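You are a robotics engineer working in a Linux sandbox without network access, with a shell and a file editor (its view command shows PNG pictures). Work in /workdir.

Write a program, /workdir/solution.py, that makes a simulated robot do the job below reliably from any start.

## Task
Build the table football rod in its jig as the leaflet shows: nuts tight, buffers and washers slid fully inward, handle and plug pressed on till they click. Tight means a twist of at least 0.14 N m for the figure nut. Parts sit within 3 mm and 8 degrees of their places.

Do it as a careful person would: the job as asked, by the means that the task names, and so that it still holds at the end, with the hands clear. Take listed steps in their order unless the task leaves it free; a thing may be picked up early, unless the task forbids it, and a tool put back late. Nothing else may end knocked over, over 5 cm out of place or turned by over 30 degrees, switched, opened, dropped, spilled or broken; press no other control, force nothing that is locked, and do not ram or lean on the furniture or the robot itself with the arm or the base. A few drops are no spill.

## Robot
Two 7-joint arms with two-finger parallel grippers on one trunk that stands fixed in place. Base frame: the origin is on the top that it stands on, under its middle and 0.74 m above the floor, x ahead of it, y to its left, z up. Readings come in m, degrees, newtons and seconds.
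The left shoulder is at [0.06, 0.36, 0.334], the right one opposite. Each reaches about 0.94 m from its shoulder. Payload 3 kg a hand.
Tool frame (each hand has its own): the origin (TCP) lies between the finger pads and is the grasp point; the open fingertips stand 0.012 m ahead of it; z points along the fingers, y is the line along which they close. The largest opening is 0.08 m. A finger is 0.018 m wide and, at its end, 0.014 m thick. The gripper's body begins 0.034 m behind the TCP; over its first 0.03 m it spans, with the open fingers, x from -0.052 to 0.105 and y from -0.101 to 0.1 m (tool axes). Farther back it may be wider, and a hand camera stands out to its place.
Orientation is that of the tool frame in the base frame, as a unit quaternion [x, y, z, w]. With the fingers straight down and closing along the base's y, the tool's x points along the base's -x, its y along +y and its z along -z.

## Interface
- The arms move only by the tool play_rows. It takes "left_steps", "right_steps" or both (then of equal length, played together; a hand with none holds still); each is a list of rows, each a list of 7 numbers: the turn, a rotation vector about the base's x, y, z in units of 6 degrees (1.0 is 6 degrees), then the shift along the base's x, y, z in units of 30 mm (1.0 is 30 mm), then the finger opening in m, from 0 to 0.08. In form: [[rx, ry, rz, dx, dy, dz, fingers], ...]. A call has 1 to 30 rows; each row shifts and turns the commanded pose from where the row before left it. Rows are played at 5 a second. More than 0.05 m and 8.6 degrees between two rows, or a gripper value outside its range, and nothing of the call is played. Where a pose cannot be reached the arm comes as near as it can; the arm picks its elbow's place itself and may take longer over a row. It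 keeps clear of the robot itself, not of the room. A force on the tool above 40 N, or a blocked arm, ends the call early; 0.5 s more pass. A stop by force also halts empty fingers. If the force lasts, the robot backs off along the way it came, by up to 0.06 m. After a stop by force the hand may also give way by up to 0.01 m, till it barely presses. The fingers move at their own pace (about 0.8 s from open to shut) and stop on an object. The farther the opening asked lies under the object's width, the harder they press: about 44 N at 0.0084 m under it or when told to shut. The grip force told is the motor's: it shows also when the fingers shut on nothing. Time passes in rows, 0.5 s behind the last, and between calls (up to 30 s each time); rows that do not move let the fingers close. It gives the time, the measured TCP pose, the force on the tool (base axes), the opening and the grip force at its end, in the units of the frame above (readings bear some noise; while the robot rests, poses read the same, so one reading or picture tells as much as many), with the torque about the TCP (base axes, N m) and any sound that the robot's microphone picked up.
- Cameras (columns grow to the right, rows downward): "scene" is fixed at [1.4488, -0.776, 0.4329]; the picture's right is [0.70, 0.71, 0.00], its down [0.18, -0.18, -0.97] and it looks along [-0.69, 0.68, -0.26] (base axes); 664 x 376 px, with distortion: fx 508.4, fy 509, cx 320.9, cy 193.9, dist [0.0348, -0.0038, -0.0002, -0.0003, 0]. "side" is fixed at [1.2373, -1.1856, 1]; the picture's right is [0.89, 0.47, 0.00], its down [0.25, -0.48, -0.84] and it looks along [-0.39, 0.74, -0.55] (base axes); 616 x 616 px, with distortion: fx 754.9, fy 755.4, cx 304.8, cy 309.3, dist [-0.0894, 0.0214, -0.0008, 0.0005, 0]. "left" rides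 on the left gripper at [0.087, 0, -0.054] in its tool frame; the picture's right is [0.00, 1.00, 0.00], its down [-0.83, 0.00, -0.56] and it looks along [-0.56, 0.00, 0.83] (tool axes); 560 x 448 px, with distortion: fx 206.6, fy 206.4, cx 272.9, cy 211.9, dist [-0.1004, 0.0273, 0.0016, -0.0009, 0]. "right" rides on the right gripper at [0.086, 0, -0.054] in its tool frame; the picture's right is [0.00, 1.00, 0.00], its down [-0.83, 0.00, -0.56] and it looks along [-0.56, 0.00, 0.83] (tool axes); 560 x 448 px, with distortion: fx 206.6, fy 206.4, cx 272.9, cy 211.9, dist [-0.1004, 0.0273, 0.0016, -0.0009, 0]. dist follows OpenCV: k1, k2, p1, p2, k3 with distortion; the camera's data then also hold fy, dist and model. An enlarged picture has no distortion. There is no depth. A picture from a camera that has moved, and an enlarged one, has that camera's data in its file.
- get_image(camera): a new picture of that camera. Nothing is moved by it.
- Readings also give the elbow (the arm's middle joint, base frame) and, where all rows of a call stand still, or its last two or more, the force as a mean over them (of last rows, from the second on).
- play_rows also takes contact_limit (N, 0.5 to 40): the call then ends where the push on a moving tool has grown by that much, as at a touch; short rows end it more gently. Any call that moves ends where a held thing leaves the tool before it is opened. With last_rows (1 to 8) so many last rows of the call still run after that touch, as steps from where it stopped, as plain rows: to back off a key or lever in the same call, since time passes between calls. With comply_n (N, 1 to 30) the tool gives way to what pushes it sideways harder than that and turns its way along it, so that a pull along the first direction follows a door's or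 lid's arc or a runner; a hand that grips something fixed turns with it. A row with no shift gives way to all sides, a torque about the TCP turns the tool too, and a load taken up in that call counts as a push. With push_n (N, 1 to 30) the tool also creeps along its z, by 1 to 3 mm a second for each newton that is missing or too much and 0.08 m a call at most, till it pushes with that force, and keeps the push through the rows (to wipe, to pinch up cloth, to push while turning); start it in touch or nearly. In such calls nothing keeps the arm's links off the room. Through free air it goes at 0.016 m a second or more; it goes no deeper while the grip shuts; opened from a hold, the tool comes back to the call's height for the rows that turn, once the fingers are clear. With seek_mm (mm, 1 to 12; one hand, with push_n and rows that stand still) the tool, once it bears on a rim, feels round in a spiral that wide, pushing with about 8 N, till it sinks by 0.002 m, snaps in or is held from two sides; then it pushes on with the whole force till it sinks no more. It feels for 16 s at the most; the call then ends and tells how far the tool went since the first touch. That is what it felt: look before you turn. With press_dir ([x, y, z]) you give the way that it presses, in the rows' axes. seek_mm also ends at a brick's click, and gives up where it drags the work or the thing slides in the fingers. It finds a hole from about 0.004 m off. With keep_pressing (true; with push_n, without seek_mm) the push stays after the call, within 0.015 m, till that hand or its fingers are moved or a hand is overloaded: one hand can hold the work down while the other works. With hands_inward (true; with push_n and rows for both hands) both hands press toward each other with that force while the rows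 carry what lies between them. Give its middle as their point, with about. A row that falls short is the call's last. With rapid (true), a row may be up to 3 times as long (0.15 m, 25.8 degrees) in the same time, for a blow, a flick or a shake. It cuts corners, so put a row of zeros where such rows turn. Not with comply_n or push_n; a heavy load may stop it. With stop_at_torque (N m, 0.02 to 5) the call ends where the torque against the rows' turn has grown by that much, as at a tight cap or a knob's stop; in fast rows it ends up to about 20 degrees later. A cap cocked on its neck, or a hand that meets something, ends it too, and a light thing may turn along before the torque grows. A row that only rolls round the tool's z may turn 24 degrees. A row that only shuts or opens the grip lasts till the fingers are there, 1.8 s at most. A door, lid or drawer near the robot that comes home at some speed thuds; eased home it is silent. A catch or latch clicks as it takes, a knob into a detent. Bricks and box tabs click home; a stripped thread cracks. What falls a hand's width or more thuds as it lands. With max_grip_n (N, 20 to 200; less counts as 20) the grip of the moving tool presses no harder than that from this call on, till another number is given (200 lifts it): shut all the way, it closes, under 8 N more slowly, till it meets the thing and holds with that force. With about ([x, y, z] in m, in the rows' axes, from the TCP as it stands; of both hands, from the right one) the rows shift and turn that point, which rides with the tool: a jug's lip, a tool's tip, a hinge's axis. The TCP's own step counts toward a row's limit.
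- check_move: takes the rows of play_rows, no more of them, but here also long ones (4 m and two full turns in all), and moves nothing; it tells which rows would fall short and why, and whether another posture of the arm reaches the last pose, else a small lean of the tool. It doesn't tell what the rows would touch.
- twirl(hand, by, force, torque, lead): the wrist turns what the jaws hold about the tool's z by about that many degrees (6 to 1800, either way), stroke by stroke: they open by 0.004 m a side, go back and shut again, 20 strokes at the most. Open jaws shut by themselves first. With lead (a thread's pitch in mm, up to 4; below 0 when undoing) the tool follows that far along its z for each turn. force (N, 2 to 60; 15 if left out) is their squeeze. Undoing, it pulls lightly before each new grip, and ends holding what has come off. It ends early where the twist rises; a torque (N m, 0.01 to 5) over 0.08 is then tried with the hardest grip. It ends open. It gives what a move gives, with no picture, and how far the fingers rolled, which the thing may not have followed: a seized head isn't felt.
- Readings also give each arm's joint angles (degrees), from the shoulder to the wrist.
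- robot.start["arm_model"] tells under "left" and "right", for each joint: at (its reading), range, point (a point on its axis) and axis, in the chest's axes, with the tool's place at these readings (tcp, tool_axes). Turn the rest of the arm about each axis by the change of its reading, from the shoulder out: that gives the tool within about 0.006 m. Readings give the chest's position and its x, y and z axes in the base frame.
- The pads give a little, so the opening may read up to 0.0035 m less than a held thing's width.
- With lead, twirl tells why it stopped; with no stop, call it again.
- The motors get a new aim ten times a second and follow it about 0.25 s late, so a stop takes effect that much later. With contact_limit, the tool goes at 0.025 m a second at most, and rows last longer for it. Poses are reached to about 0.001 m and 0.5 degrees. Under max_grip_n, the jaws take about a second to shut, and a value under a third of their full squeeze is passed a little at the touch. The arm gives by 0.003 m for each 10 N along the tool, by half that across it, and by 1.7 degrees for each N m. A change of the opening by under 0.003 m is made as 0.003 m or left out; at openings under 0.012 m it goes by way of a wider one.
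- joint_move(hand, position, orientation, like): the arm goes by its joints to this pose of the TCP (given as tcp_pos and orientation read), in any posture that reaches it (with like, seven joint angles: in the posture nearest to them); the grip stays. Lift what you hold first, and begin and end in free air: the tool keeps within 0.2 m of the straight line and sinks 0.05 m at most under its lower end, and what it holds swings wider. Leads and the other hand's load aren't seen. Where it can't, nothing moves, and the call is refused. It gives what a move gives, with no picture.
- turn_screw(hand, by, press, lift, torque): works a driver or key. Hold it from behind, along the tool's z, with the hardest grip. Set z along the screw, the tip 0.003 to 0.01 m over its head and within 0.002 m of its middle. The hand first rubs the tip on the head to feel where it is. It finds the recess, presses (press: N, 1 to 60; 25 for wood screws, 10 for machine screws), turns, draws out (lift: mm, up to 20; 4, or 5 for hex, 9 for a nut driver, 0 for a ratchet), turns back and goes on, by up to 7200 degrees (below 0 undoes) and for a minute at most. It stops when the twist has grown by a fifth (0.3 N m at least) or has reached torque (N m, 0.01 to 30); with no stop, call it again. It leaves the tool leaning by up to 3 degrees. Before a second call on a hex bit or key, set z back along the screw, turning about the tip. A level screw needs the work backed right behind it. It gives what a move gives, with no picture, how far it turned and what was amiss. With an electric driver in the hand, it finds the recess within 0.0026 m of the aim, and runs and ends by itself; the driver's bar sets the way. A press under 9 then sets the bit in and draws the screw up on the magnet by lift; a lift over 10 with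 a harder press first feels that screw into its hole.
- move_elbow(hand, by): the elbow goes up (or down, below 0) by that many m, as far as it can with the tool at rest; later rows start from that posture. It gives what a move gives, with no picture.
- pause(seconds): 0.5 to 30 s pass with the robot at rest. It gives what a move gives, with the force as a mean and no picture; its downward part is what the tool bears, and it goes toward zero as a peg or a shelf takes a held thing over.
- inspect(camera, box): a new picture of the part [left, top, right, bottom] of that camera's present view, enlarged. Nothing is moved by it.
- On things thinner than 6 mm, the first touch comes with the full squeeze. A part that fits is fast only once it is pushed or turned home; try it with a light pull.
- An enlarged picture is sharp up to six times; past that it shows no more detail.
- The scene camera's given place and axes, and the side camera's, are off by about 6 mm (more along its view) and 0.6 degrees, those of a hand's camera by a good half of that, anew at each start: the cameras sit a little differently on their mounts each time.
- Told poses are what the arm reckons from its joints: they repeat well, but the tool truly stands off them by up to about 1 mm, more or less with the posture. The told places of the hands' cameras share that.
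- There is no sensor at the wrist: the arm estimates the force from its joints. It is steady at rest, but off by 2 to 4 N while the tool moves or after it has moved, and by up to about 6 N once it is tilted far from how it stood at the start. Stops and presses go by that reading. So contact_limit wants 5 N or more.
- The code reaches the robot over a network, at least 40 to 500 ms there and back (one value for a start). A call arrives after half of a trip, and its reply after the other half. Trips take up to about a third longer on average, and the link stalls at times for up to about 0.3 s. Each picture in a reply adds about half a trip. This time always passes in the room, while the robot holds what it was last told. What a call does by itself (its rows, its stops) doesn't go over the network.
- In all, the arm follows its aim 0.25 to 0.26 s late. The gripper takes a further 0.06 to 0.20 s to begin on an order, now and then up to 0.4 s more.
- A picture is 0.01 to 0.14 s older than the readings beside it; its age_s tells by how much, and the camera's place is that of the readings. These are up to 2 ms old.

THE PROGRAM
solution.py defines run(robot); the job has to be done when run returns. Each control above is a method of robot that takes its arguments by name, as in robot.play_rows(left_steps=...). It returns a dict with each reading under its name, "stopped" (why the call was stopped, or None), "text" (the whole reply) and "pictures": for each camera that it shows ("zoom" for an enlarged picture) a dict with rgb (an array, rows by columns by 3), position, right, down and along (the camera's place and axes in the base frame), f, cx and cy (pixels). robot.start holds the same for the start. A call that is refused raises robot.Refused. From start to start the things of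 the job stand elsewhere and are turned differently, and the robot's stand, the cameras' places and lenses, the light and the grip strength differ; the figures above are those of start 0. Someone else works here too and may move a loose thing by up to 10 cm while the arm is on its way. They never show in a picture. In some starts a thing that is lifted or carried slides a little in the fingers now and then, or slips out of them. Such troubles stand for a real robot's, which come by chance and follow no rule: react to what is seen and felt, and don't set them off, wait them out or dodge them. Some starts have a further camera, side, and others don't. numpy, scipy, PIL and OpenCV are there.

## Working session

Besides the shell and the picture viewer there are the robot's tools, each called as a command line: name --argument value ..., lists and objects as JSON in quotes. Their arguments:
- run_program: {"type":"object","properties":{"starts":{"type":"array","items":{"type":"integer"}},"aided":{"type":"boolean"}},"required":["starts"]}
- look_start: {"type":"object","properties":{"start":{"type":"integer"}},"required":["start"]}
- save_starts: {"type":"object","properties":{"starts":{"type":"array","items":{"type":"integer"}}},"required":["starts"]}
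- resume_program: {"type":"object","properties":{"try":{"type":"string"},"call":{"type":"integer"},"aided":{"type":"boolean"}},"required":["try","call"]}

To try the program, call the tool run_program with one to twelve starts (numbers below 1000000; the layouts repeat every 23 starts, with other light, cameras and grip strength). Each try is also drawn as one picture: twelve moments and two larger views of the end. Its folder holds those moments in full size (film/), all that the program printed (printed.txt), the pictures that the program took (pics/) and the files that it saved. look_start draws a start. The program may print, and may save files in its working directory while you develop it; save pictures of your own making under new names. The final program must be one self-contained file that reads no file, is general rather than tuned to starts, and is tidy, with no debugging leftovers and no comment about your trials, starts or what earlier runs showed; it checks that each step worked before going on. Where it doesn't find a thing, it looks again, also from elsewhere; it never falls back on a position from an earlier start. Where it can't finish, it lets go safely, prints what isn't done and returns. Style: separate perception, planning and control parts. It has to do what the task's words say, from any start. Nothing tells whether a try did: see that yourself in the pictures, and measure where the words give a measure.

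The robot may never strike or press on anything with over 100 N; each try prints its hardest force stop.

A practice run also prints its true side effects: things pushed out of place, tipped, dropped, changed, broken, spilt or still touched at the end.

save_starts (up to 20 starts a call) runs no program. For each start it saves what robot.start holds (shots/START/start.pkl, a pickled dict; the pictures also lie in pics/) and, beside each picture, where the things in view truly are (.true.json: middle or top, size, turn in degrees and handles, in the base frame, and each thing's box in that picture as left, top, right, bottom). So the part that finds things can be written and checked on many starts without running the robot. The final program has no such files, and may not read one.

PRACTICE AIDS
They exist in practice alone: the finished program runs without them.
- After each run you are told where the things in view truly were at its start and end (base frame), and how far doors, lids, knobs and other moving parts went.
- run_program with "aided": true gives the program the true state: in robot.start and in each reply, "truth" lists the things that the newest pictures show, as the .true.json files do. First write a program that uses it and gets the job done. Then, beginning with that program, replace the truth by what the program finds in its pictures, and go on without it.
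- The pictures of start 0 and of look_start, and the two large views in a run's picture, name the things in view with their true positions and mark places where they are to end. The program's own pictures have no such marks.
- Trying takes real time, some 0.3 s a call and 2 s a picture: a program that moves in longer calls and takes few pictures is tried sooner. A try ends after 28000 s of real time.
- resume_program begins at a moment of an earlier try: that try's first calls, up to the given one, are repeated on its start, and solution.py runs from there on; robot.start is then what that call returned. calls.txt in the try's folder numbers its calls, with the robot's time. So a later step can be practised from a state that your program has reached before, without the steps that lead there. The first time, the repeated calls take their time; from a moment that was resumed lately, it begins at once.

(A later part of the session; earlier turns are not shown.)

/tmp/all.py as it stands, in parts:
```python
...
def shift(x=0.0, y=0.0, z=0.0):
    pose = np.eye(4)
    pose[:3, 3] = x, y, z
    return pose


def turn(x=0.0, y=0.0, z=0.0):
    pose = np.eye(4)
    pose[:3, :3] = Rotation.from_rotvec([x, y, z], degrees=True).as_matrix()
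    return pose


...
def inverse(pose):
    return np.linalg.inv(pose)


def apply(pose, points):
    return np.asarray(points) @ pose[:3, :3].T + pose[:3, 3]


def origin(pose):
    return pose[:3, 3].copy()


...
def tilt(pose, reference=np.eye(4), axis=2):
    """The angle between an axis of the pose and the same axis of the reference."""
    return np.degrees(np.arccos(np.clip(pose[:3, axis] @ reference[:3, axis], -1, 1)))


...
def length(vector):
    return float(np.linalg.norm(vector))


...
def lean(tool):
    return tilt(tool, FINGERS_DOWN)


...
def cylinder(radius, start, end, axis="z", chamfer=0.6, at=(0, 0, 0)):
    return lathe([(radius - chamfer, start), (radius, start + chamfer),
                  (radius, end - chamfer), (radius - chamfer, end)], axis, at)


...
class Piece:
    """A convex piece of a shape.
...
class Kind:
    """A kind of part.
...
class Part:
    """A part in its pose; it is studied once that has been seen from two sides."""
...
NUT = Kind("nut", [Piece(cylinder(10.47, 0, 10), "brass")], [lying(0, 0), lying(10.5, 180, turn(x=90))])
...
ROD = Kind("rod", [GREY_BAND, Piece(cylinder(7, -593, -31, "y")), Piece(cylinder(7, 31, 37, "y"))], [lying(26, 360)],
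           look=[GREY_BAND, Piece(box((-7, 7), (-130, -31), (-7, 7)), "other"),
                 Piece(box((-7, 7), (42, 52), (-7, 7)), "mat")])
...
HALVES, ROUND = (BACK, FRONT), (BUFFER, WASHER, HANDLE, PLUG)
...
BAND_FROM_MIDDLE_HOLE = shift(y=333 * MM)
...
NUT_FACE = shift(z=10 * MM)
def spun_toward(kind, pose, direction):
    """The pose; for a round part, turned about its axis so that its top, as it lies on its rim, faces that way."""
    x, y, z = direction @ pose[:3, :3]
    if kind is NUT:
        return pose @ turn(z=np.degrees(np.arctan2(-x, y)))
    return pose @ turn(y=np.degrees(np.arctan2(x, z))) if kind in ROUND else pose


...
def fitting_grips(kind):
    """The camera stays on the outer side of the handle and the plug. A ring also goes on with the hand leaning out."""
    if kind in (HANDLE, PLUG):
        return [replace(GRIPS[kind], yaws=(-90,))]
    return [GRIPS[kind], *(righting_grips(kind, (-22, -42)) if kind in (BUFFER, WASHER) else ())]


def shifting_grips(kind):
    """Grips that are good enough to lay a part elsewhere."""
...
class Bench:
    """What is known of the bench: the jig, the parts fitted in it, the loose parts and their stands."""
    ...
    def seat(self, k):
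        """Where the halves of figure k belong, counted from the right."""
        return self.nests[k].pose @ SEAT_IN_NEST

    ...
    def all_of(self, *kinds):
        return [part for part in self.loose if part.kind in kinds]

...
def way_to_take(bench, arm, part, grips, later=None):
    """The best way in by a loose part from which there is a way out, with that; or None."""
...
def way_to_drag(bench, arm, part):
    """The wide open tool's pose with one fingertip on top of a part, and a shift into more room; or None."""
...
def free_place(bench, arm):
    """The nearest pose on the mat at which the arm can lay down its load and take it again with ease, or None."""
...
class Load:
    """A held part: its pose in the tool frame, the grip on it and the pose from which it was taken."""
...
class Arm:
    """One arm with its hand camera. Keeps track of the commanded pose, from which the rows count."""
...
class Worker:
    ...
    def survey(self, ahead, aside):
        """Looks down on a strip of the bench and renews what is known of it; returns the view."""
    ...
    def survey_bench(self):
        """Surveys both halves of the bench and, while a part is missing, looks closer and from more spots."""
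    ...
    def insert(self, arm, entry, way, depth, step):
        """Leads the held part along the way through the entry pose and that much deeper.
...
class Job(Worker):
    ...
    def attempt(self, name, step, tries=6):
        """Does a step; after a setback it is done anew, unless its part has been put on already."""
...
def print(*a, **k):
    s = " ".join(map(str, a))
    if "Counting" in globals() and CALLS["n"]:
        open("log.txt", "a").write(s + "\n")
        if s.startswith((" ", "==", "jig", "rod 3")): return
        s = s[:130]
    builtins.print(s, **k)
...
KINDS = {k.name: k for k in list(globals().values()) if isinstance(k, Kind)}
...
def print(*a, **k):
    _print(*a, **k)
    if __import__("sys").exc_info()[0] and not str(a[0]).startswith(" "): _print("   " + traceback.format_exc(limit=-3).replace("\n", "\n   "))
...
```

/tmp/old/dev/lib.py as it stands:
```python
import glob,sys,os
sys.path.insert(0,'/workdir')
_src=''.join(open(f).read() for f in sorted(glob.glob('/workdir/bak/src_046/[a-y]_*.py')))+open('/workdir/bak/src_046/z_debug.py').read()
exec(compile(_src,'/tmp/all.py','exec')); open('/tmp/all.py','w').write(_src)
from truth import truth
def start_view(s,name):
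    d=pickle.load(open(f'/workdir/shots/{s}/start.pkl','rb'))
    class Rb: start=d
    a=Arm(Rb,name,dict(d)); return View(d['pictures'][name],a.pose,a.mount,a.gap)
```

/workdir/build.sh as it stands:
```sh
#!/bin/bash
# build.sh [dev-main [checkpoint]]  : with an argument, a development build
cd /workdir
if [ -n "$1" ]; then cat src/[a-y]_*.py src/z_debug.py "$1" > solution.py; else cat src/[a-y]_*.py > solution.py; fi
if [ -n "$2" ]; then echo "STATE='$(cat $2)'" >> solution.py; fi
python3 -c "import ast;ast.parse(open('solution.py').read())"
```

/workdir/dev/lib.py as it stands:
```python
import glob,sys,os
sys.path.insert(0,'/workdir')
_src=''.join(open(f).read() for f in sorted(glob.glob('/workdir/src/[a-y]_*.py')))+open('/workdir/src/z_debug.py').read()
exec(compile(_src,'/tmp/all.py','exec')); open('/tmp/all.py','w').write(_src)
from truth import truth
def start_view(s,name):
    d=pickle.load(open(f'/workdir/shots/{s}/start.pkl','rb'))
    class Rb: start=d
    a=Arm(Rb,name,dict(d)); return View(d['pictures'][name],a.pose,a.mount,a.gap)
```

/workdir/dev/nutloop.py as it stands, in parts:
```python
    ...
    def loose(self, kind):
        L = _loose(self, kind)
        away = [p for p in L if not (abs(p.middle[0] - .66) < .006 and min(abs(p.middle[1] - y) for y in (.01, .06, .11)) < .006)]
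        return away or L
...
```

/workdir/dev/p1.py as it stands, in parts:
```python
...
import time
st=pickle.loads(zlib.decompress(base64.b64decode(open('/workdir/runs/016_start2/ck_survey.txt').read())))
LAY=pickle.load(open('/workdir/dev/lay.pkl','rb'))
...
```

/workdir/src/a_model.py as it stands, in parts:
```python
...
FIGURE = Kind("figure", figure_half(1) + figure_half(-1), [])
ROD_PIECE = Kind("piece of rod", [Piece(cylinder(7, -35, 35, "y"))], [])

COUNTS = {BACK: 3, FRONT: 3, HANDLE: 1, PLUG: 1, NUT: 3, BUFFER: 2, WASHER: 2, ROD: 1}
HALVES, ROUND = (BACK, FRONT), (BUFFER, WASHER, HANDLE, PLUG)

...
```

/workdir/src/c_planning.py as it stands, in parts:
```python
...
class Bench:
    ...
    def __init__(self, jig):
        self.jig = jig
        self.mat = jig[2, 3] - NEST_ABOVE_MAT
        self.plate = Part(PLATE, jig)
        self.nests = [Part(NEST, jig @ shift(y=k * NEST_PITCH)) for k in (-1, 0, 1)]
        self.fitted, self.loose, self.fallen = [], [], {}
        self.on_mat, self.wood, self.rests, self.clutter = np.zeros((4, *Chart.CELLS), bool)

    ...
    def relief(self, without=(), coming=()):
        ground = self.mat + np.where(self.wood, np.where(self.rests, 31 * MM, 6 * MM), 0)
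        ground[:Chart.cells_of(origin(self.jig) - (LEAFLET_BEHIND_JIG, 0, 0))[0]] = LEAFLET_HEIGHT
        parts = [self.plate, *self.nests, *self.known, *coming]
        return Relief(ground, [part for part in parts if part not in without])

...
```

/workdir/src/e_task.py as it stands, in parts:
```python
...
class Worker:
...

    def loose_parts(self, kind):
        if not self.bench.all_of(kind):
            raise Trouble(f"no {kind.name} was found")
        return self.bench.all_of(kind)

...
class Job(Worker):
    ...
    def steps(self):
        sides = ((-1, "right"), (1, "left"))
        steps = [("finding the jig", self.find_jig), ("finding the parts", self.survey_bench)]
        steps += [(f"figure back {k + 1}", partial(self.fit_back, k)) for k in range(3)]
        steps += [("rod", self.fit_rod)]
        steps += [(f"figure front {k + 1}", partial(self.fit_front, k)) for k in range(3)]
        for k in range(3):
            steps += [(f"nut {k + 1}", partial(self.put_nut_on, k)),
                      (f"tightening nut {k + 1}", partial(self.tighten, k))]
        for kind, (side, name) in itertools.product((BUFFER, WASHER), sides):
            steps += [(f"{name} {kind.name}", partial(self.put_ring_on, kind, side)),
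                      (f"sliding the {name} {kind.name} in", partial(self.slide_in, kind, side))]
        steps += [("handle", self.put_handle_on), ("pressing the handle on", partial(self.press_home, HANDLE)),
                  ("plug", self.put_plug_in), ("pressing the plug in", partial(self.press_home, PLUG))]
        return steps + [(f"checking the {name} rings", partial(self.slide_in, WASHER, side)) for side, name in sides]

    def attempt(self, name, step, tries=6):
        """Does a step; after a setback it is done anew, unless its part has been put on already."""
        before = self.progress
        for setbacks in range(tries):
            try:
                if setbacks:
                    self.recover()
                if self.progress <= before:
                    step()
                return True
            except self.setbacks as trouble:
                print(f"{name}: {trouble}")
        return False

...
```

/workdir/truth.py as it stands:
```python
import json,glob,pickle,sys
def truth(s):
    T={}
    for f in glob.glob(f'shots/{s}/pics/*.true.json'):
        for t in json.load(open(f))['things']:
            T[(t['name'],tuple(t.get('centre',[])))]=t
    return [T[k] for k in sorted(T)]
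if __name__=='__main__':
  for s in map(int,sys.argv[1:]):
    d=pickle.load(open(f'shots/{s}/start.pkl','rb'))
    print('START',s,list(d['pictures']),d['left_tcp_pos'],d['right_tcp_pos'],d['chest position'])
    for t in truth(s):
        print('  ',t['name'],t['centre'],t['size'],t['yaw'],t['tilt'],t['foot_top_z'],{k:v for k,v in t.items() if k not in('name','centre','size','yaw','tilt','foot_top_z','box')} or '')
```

```bash
cd /workdir && cat > /tmp/e.py <<'EOF'
import sys; sys.path.insert(0,'/workdir'); from sub import *
sub(A,'''ROD_PIECE = Kind("piece of rod", [Piece(cylinder(7, -35, 35, "y"))], [])
''','''ROD_PIECE = Kind("piece of rod", [Piece(cylinder(7, -35, 35, "y"))], [])
# The peg on which a nut is set out, with the room that a finger needs to close past it.
PEG = Kind("peg", [Piece(cylinder(5, 0, 6))], [])
''')
sub(C,'''        self.fitted, self.loose, self.fallen = [], [], {}
''','''        self.fitted, self.loose, self.pegs, self.fallen = [], [], [], {}
''')
sub(C,'''        parts = [self.plate, *self.nests, *self.known, *coming]
''','''        parts = [self.plate, *self.nests, *self.pegs, *self.known, *coming]
''')
sub(T,'''("finding the parts", self.survey_bench)]''','''("finding the parts", self.find_parts)]''')
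sub(T,'''    def loose_parts(self, kind):''','''    def find_parts(self):
        """The first survey. The nuts' pegs are too thin to show from afar, so they are noted under the nuts."""
        self.survey_bench()
        self.bench.pegs = [Part(PEG, nut.pose) for nut in self.bench.all_of(NUT) if tilt(nut.pose) < 5]

    def loose_parts(self, kind):''')
sub(T,'def attempt(self, name, step, tries=6):','def attempt(self, name, step, tries=12):')
EOF
python3 /tmp/e.py && sed -n 1,60p dev/p1.py
```

```text
from lib import *
import time
st=pickle.loads(zlib.decompress(base64.b64decode(open('/workdir/runs/016_start2/ck_survey.txt').read())))
LAY=pickle.load(open('/workdir/dev/lay.pkl','rb'))
class FA:
    def __init__(s,side): s.side=side; s.load=None; s.shoulder=np.array([.06,.36*side,.334])
    tried=[]; has_tried=Arm.has_tried; reaches=Arm.reaches; bearing=Arm.bearing; wrist_turn=Arm.wrist_turn
    yaw=Arm.yaw
L,R=FA(1),FA(-1)
def arm_at(*poses): return L if sum(p[1,3] for p in poses)>0 else R
def way_in(*a): return next(ways_in(*a),None)
ims=[]
_wo=way_out
def way_out(*a):
    try: return _wo(*a)
    except Trouble: return None
C=np.array([apply(T,(.0175,0,0)) for l in LAY.values() for T in l]); print(C.min(0),C.max(0))
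def gap(a,b):
    A=Chart.drawn(a);Bm=Chart.drawn(b); return cv2.distanceTransform(1-A,cv2.DIST_L2,5)[Bm>0].min()*2
fixed=[o for n,p in st['loose'] if n not in('figure front','rod') for o in Part(KINDS[n],p).outlines]+Part(PLATE,st['jig']).outlines
rest=[box((343,379),(270,290),(9,40))]
print('min gaps',[min(gap(Part(FRONT,T).outlines,o) for l in LAY.values() for T in l) for o in (fixed,rest)],min(gap(Part(FRONT,l[i]).outlines,Part(FRONT,l[i-1]).outlines) for l in LAY.values() for i in range(3)))
rng=np.random.default_rng(0); N=int(sys.argv[1]) if len(sys.argv)>1 else 0
for s in range(23,23+N):
    l=[]
    while len(l)<3:
        T=shift(rng.uniform(C[:,0].min()-.005,C[:,0].max()+.005),rng.uniform(C[:,1].min()-.005,C[:,1].max()+.005),.009)@turn(z=rng.uniform(0,360))@shift(-.0175); o=Part(FRONT,T).outlines
        if np.vstack(o)[:,0].max()<.70 and gap(o,fixed)>14 and gap(o,rest)>1 and all(gap(o,Part(FRONT,U).outlines)>20 for U in l): l.append(T)
    LAY[s]=l
for s in LAY:
    b=Bench(st['jig']); b.on_mat,b.wood=st['on_mat'],st['wood']
    b.loose=[Part(KINDS[n],p) for n,p in st['loose'] if n not in('figure front',)]+[Part(FRONT,T) for T in LAY[s]]
    backs=b.all_of(BACK)
    for k in (0,1): b.loose.remove(backs[k]); b.fitted.append(Part(BACK,b.seat(k)))
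    b.rests|=grown(Chart.drawn(b.all_of(ROD)[0].outlines),12)>0
    out=[];t0=time.time()
    def aside(parts):
        for p in parts:
            arm=arm_at(p.pose); w=way_to_take(b,arm,p,shifting_grips(p.kind))
            if w:
                g,tool,_o,o=w
                if o is None: out.append('CAUGHT'); continue
                out.extend([f'out{(o[:2]*1e3).round()}'] if o.any() else []); b.loose.remove(p); arm.load=Load(p.kind,inverse(tool)@p.pose,g,p.pose)
                q=free_place(b,arm); out.append(f"move g{g.point[0]} s{g.slant[0]} z{(tool[2,3]-b.mat)*1e3:.0f} {p6(p.pose)[[0,1,5]].round()}->{None if q is None else p6(q)[[0,1,5]].round()}"); b.loose.append(Part(p.kind,q if q is not None else p.pose)); return True
    for _ in range(10):
        relief=b.relief_with_figures(b.all_of(FRONT,BACK))
        hind=[p for p in b.all_of(FRONT) if not way_in(relief,arm_at(p.pose),fitting_grips(FRONT),p.pose,b.seat(1))]
        if not aside(hind): break
    out.append('|')
    b.loose=[p for p in b.loose if p.kind not in(ROD,BACK)]; b.fitted+=[Part(BACK,b.seat(2)),Part(ROD,b.seat(1)@BAND_FROM_MIDDLE_HOLE)]
    def fetch(k):
        for _ in range(5):
            parts=sorted(b.all_of(FRONT),key=lambda p:length(origin(p.pose)-origin(b.seat(k))))
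            for p in parts:
                a=arm_at(p.pose,b.seat(k)); w=way_to_take(b,a,p,fitting_grips(FRONT),b.seat(k))
                if w: o=way_out(b,p,w[1],.03); out.extend(['CAUGHT2'] if o is None else [f'out{(o[:2]*1e3).round()}'] if o.any() else []); b.loose.remove(p); b.fitted.append(Part(FRONT,b.seat(k))); out.append(f"{'RL'[a.side>0]}{(w[1][2,3]-b.mat)*1e3:.0f}"); return
            if not aside(parts) and not aside(b.neighbours(parts[0])): break
        out.append(f'NOFIT{k}')
    for k in range(3): fetch(k)
    print(s,f"{time.time()-t0:.1f}s",'; '.join(out))
```

```bash
cd /workdir && cat > dev/p9.py <<'EOF'
from lib import *
import time
st=pickle.loads(zlib.decompress(base64.b64decode(open('/workdir/runs/016_start2/ck_survey.txt').read())))
class FA:
    def __init__(s,side): s.side=side; s.load=None; s.shoulder=np.array([.06,.36*side,.334])
    tried=[]; has_tried=Arm.has_tried; reaches=Arm.reaches; bearing=Arm.bearing; wrist_turn=Arm.wrist_turn
    yaw=Arm.yaw
L,R=FA(1),FA(-1)
def arm_at(*poses): return L if sum(p[1,3] for p in poses)>0 else R
nuts=[p for n,p in st['loose'] if n=='nut']; print([origin(p).round(3) for p in nuts])
mid=sorted(nuts,key=lambda p:p[1,3])[1]
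rng=np.random.default_rng(1)
cases=[('rim',0.001,0.022,90)]
for i in range(int(sys.argv[1])):
    while True:
        dx,dy=rng.uniform(-.025,.025),rng.uniform(-.04,.04)
        if min(length(origin(p)[:2]-origin(mid)[:2]-(dx,dy)) for p in nuts)>0.0135: break
    cases.append((['rim','up','down'][i%3],dx,dy,rng.uniform(0,360)))
for how,dx,dy,yaw in cases:
    b=Bench(st['jig']); b.on_mat,b.wood=st['on_mat'],st['wood']
    b.loose=[Part(KINDS[n],p) for n,p in st['loose'] if n not in('figure front','figure back','rod','nut')]
    b.fitted=[Part(k_,b.seat(k)) for k_ in HALVES for k in range(3)]+[Part(ROD,b.seat(1)@BAND_FROM_MIDDLE_HOLE)]
    b.pegs=[Part(PEG,p) for p in nuts]
    lie={'rim':NUT.lies[1][0]@shift(z=-.005),'up':np.eye(4),'down':NUT_FACE@turn(x=180)}[how]
    p=Part(NUT,shift(mid[0,3]+dx,mid[1,3]+dy,b.mat)@turn(z=yaw)@lie); b.loose.append(p); out=[]; t0=time.time()
    for _ in range(6):
        arm=arm_at(p.pose,b.seat(2)); w=way_to_take(b,arm,p,fitting_grips(NUT))
        if w: out.append(f'FIT z{(w[1][2,3]-b.mat)*1e3:.1f} open{w[2]*1e3:.0f}'); break
        arm=arm_at(p.pose); w=way_to_take(b,arm,p,shifting_grips(NUT))
        if not w:
            d=way_to_drag(b,arm,p); out.append('drag '+str(None if d is None else (d[1]*1e3).round())); break
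        g,tool,o,_=w; b.loose.remove(p); pose=spun_toward(NUT,p.pose,-tool[:3,2]); arm.load=Load(NUT,inverse(tool)@pose,g,pose)
        q=free_place(b,arm); loc=apply(inverse(tool)@pose,(0,0,.005))*1e3
        out.append(f'slant{g.slant} lean{lean(tool):.0f} mid in tool z{loc[2]:.1f} ->{None if q is None else (origin(q)*1e3).round()} tilt{0 if q is None else tilt(q):.0f}')
        p=Part(NUT,q if q is not None else pose); b.loose.append(p)
    print(how,round(dx*1e3),round(dy*1e3),round(yaw),f'{time.time()-t0:.1f}s',' ; '.join(out))
EOF
cd dev && python3 p9.py 24
```

```text
[array([0.66, 0.06, 0.01]), array([0.66, 0.01, 0.01]), array([0.66, 0.11, 0.01])]
rim 1 22 90 0.3s slant(0, 60) lean30 mid in tool z10.2 ->[632.  72.   9.] tilt0 ; FIT z14.5 open35
rim -18 36 112 0.3s slant(0, -42) lean48 mid in tool z5.1 ->[632. 120.   9.] tilt0 ; FIT z14.9 open35
up -4 26 147 0.0s FIT z14.5 open35
down -9 23 109 1.0s slant(0, 180) lean0 mid in tool z7.0 ->[680.  88.  19.] tilt180 ; slant(0, -134) lean46 mid in tool z9.0 ->[680. 112.  20.] tilt90 ; slant(0, 60) lean30 mid in tool z5.0 ->[672. 144.   9.] tilt0 ; FIT z14.5 open27
rim -2 -29 145 0.2s slant(0, 60) lean30 mid in tool z5.0 ->[632.  40.   9.] tilt0 ; FIT z14.5 open35
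up -15 -19 270 0.0s FIT z14.5 open35
down 24 37 261 0.9s slant(0, 180) lean0 mid in tool z7.0 ->[680.  88.  19.] tilt180 ; slant(0, -134) lean46 mid in tool z9.0 ->[680. 112.  20.] tilt90 ; slant(0, 60) lean30 mid in tool z5.0 ->[672. 144.   9.] tilt0 ; FIT z14.5 open27
rim 2 -18 58 0.6s slant(0, 90) lean0 mid in tool z7.5 ->[656.  32.  20.] tilt90 ; slant(0, 60) lean30 mid in tool z5.0 ->[632.  32.   9.] tilt0 ; FIT z14.5 open35
up 23 1 42 0.0s FIT z14.5 open35
down 6 22 221 0.6s slant(0, -134) lean46 mid in tool z9.0 ->[680. 112.  20.] tilt90 ; slant(0, 60) lean30 mid in tool z5.0 ->[672. 144.   9.] tilt0 ; FIT z14.5 open27
rim 21 -37 190 0.2s slant(0, 60) lean30 mid in tool z6.0 ->[680. -16.   9.] tilt0 ; FIT z14.5 open35
up -2 -35 231 0.0s FIT z14.5 open35
down 18 7 94 0.6s slant(0, -134) lean46 mid in tool z11.1 ->[680. 112.  20.] tilt90 ; slant(0, 60) lean30 mid in tool z5.0 ->[672. 144.   9.] tilt0 ; FIT z14.5 open27
rim 17 1 184 0.2s slant(0, 60) lean30 mid in tool z10.2 ->[632.  48.   9.] tilt0 ; FIT z14.9 open35
up 13 -28 295 0.0s FIT z14.5 open35
down 9 23 69 0.5s slant(0, -134) lean46 mid in tool z9.0 ->[680. 112.  20.] tilt90 ; slant(0, 60) lean30 mid in tool z5.0 ->[672. 144.   9.] tilt0 ; FIT z14.5 open27
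rim 15 -25 29 0.5s slant(0, -90) lean0 mid in tool z7.5 ->[672.  32.  20.] tilt90 ; slant(0, 60) lean30 mid in tool z10.2 ->[632.  24.   9.] tilt0 ; FIT z14.5 open35
up 18 29 316 0.0s FIT z14.5 open35
down -1 -18 3 0.8s slant(0, -134) lean46 mid in tool z9.0 ->[680. 112.  20.] tilt90 ; slant(0, 60) lean30 mid in tool z5.0 ->[672. 144.   9.] tilt0 ; FIT z14.5 open27
rim 7 18 301 0.3s slant(0, -42) lean48 mid in tool z9.8 ->[632.  48.   9.] tilt0 ; FIT z14.9 open35
up -11 -23 230 0.0s FIT z14.5 open35
down 15 37 54 0.6s slant(0, -134) lean46 mid in tool z9.0 ->[680. 112.  20.] tilt90 ; slant(0, 60) lean30 mid in tool z5.0 ->[672. 144.   9.] tilt0 ; FIT z14.5 open27
rim -1 32 152 0.3s slant(0, 60) lean30 mid in tool z5.0 ->[632. 104.   9.] tilt0 ; FIT z14.5 open35
up 9 34 298 0.0s FIT z14.5 open35
down 19 13 88 0.5s slant(0, -134) lean46 mid in tool z9.0 ->[680. 112.  20.] tilt90 ; slant(0, 60) lean30 mid in tool z5.0 ->[672. 144.   9.] tilt0 ; FIT z14.5 open27
```

```bash
cd /workdir && ./build.sh && python3 -m pyflakes solution.py 2>/dev/null; awk 'length>120' solution.py | wc -l; python3 -c "import solution" && cp solution.py bak/final_064.py && rm -rf bak/src_064 && cp -r src bak/src_064 && diff bak/final_063.py solution.py
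```

```text
0
296a297,298
> # The peg on which a nut is set out, with the room that a finger needs to close past it.
> PEG = Kind("peg", [Piece(cylinder(5, 0, 6))], [])
957c959
<         self.fitted, self.loose, self.fallen = [], [], {}
---
>         self.fitted, self.loose, self.pegs, self.fallen = [], [], [], {}
1025c1027
<         parts = [self.plate, *self.nests, *self.known, *coming]
---
>         parts = [self.plate, *self.nests, *self.pegs, *self.known, *coming]
1649a1652,1656
>     def find_parts(self):
>         """The first survey. The nuts' pegs are too thin to show from afar, so they are noted under the nuts."""
>         self.survey_bench()
>         self.bench.pegs = [Part(PEG, nut.pose) for nut in self.bench.all_of(NUT) if tilt(nut.pose) < 5]
> 
1854c1861
<         steps = [("finding the jig", self.find_jig), ("finding the parts", self.survey_bench)]
---
>         steps = [("finding the jig", self.find_jig), ("finding the parts", self.find_parts)]
1868c1875
<     def attempt(self, name, step, tries=6):
---
>     def attempt(self, name, step, tries=12):
```

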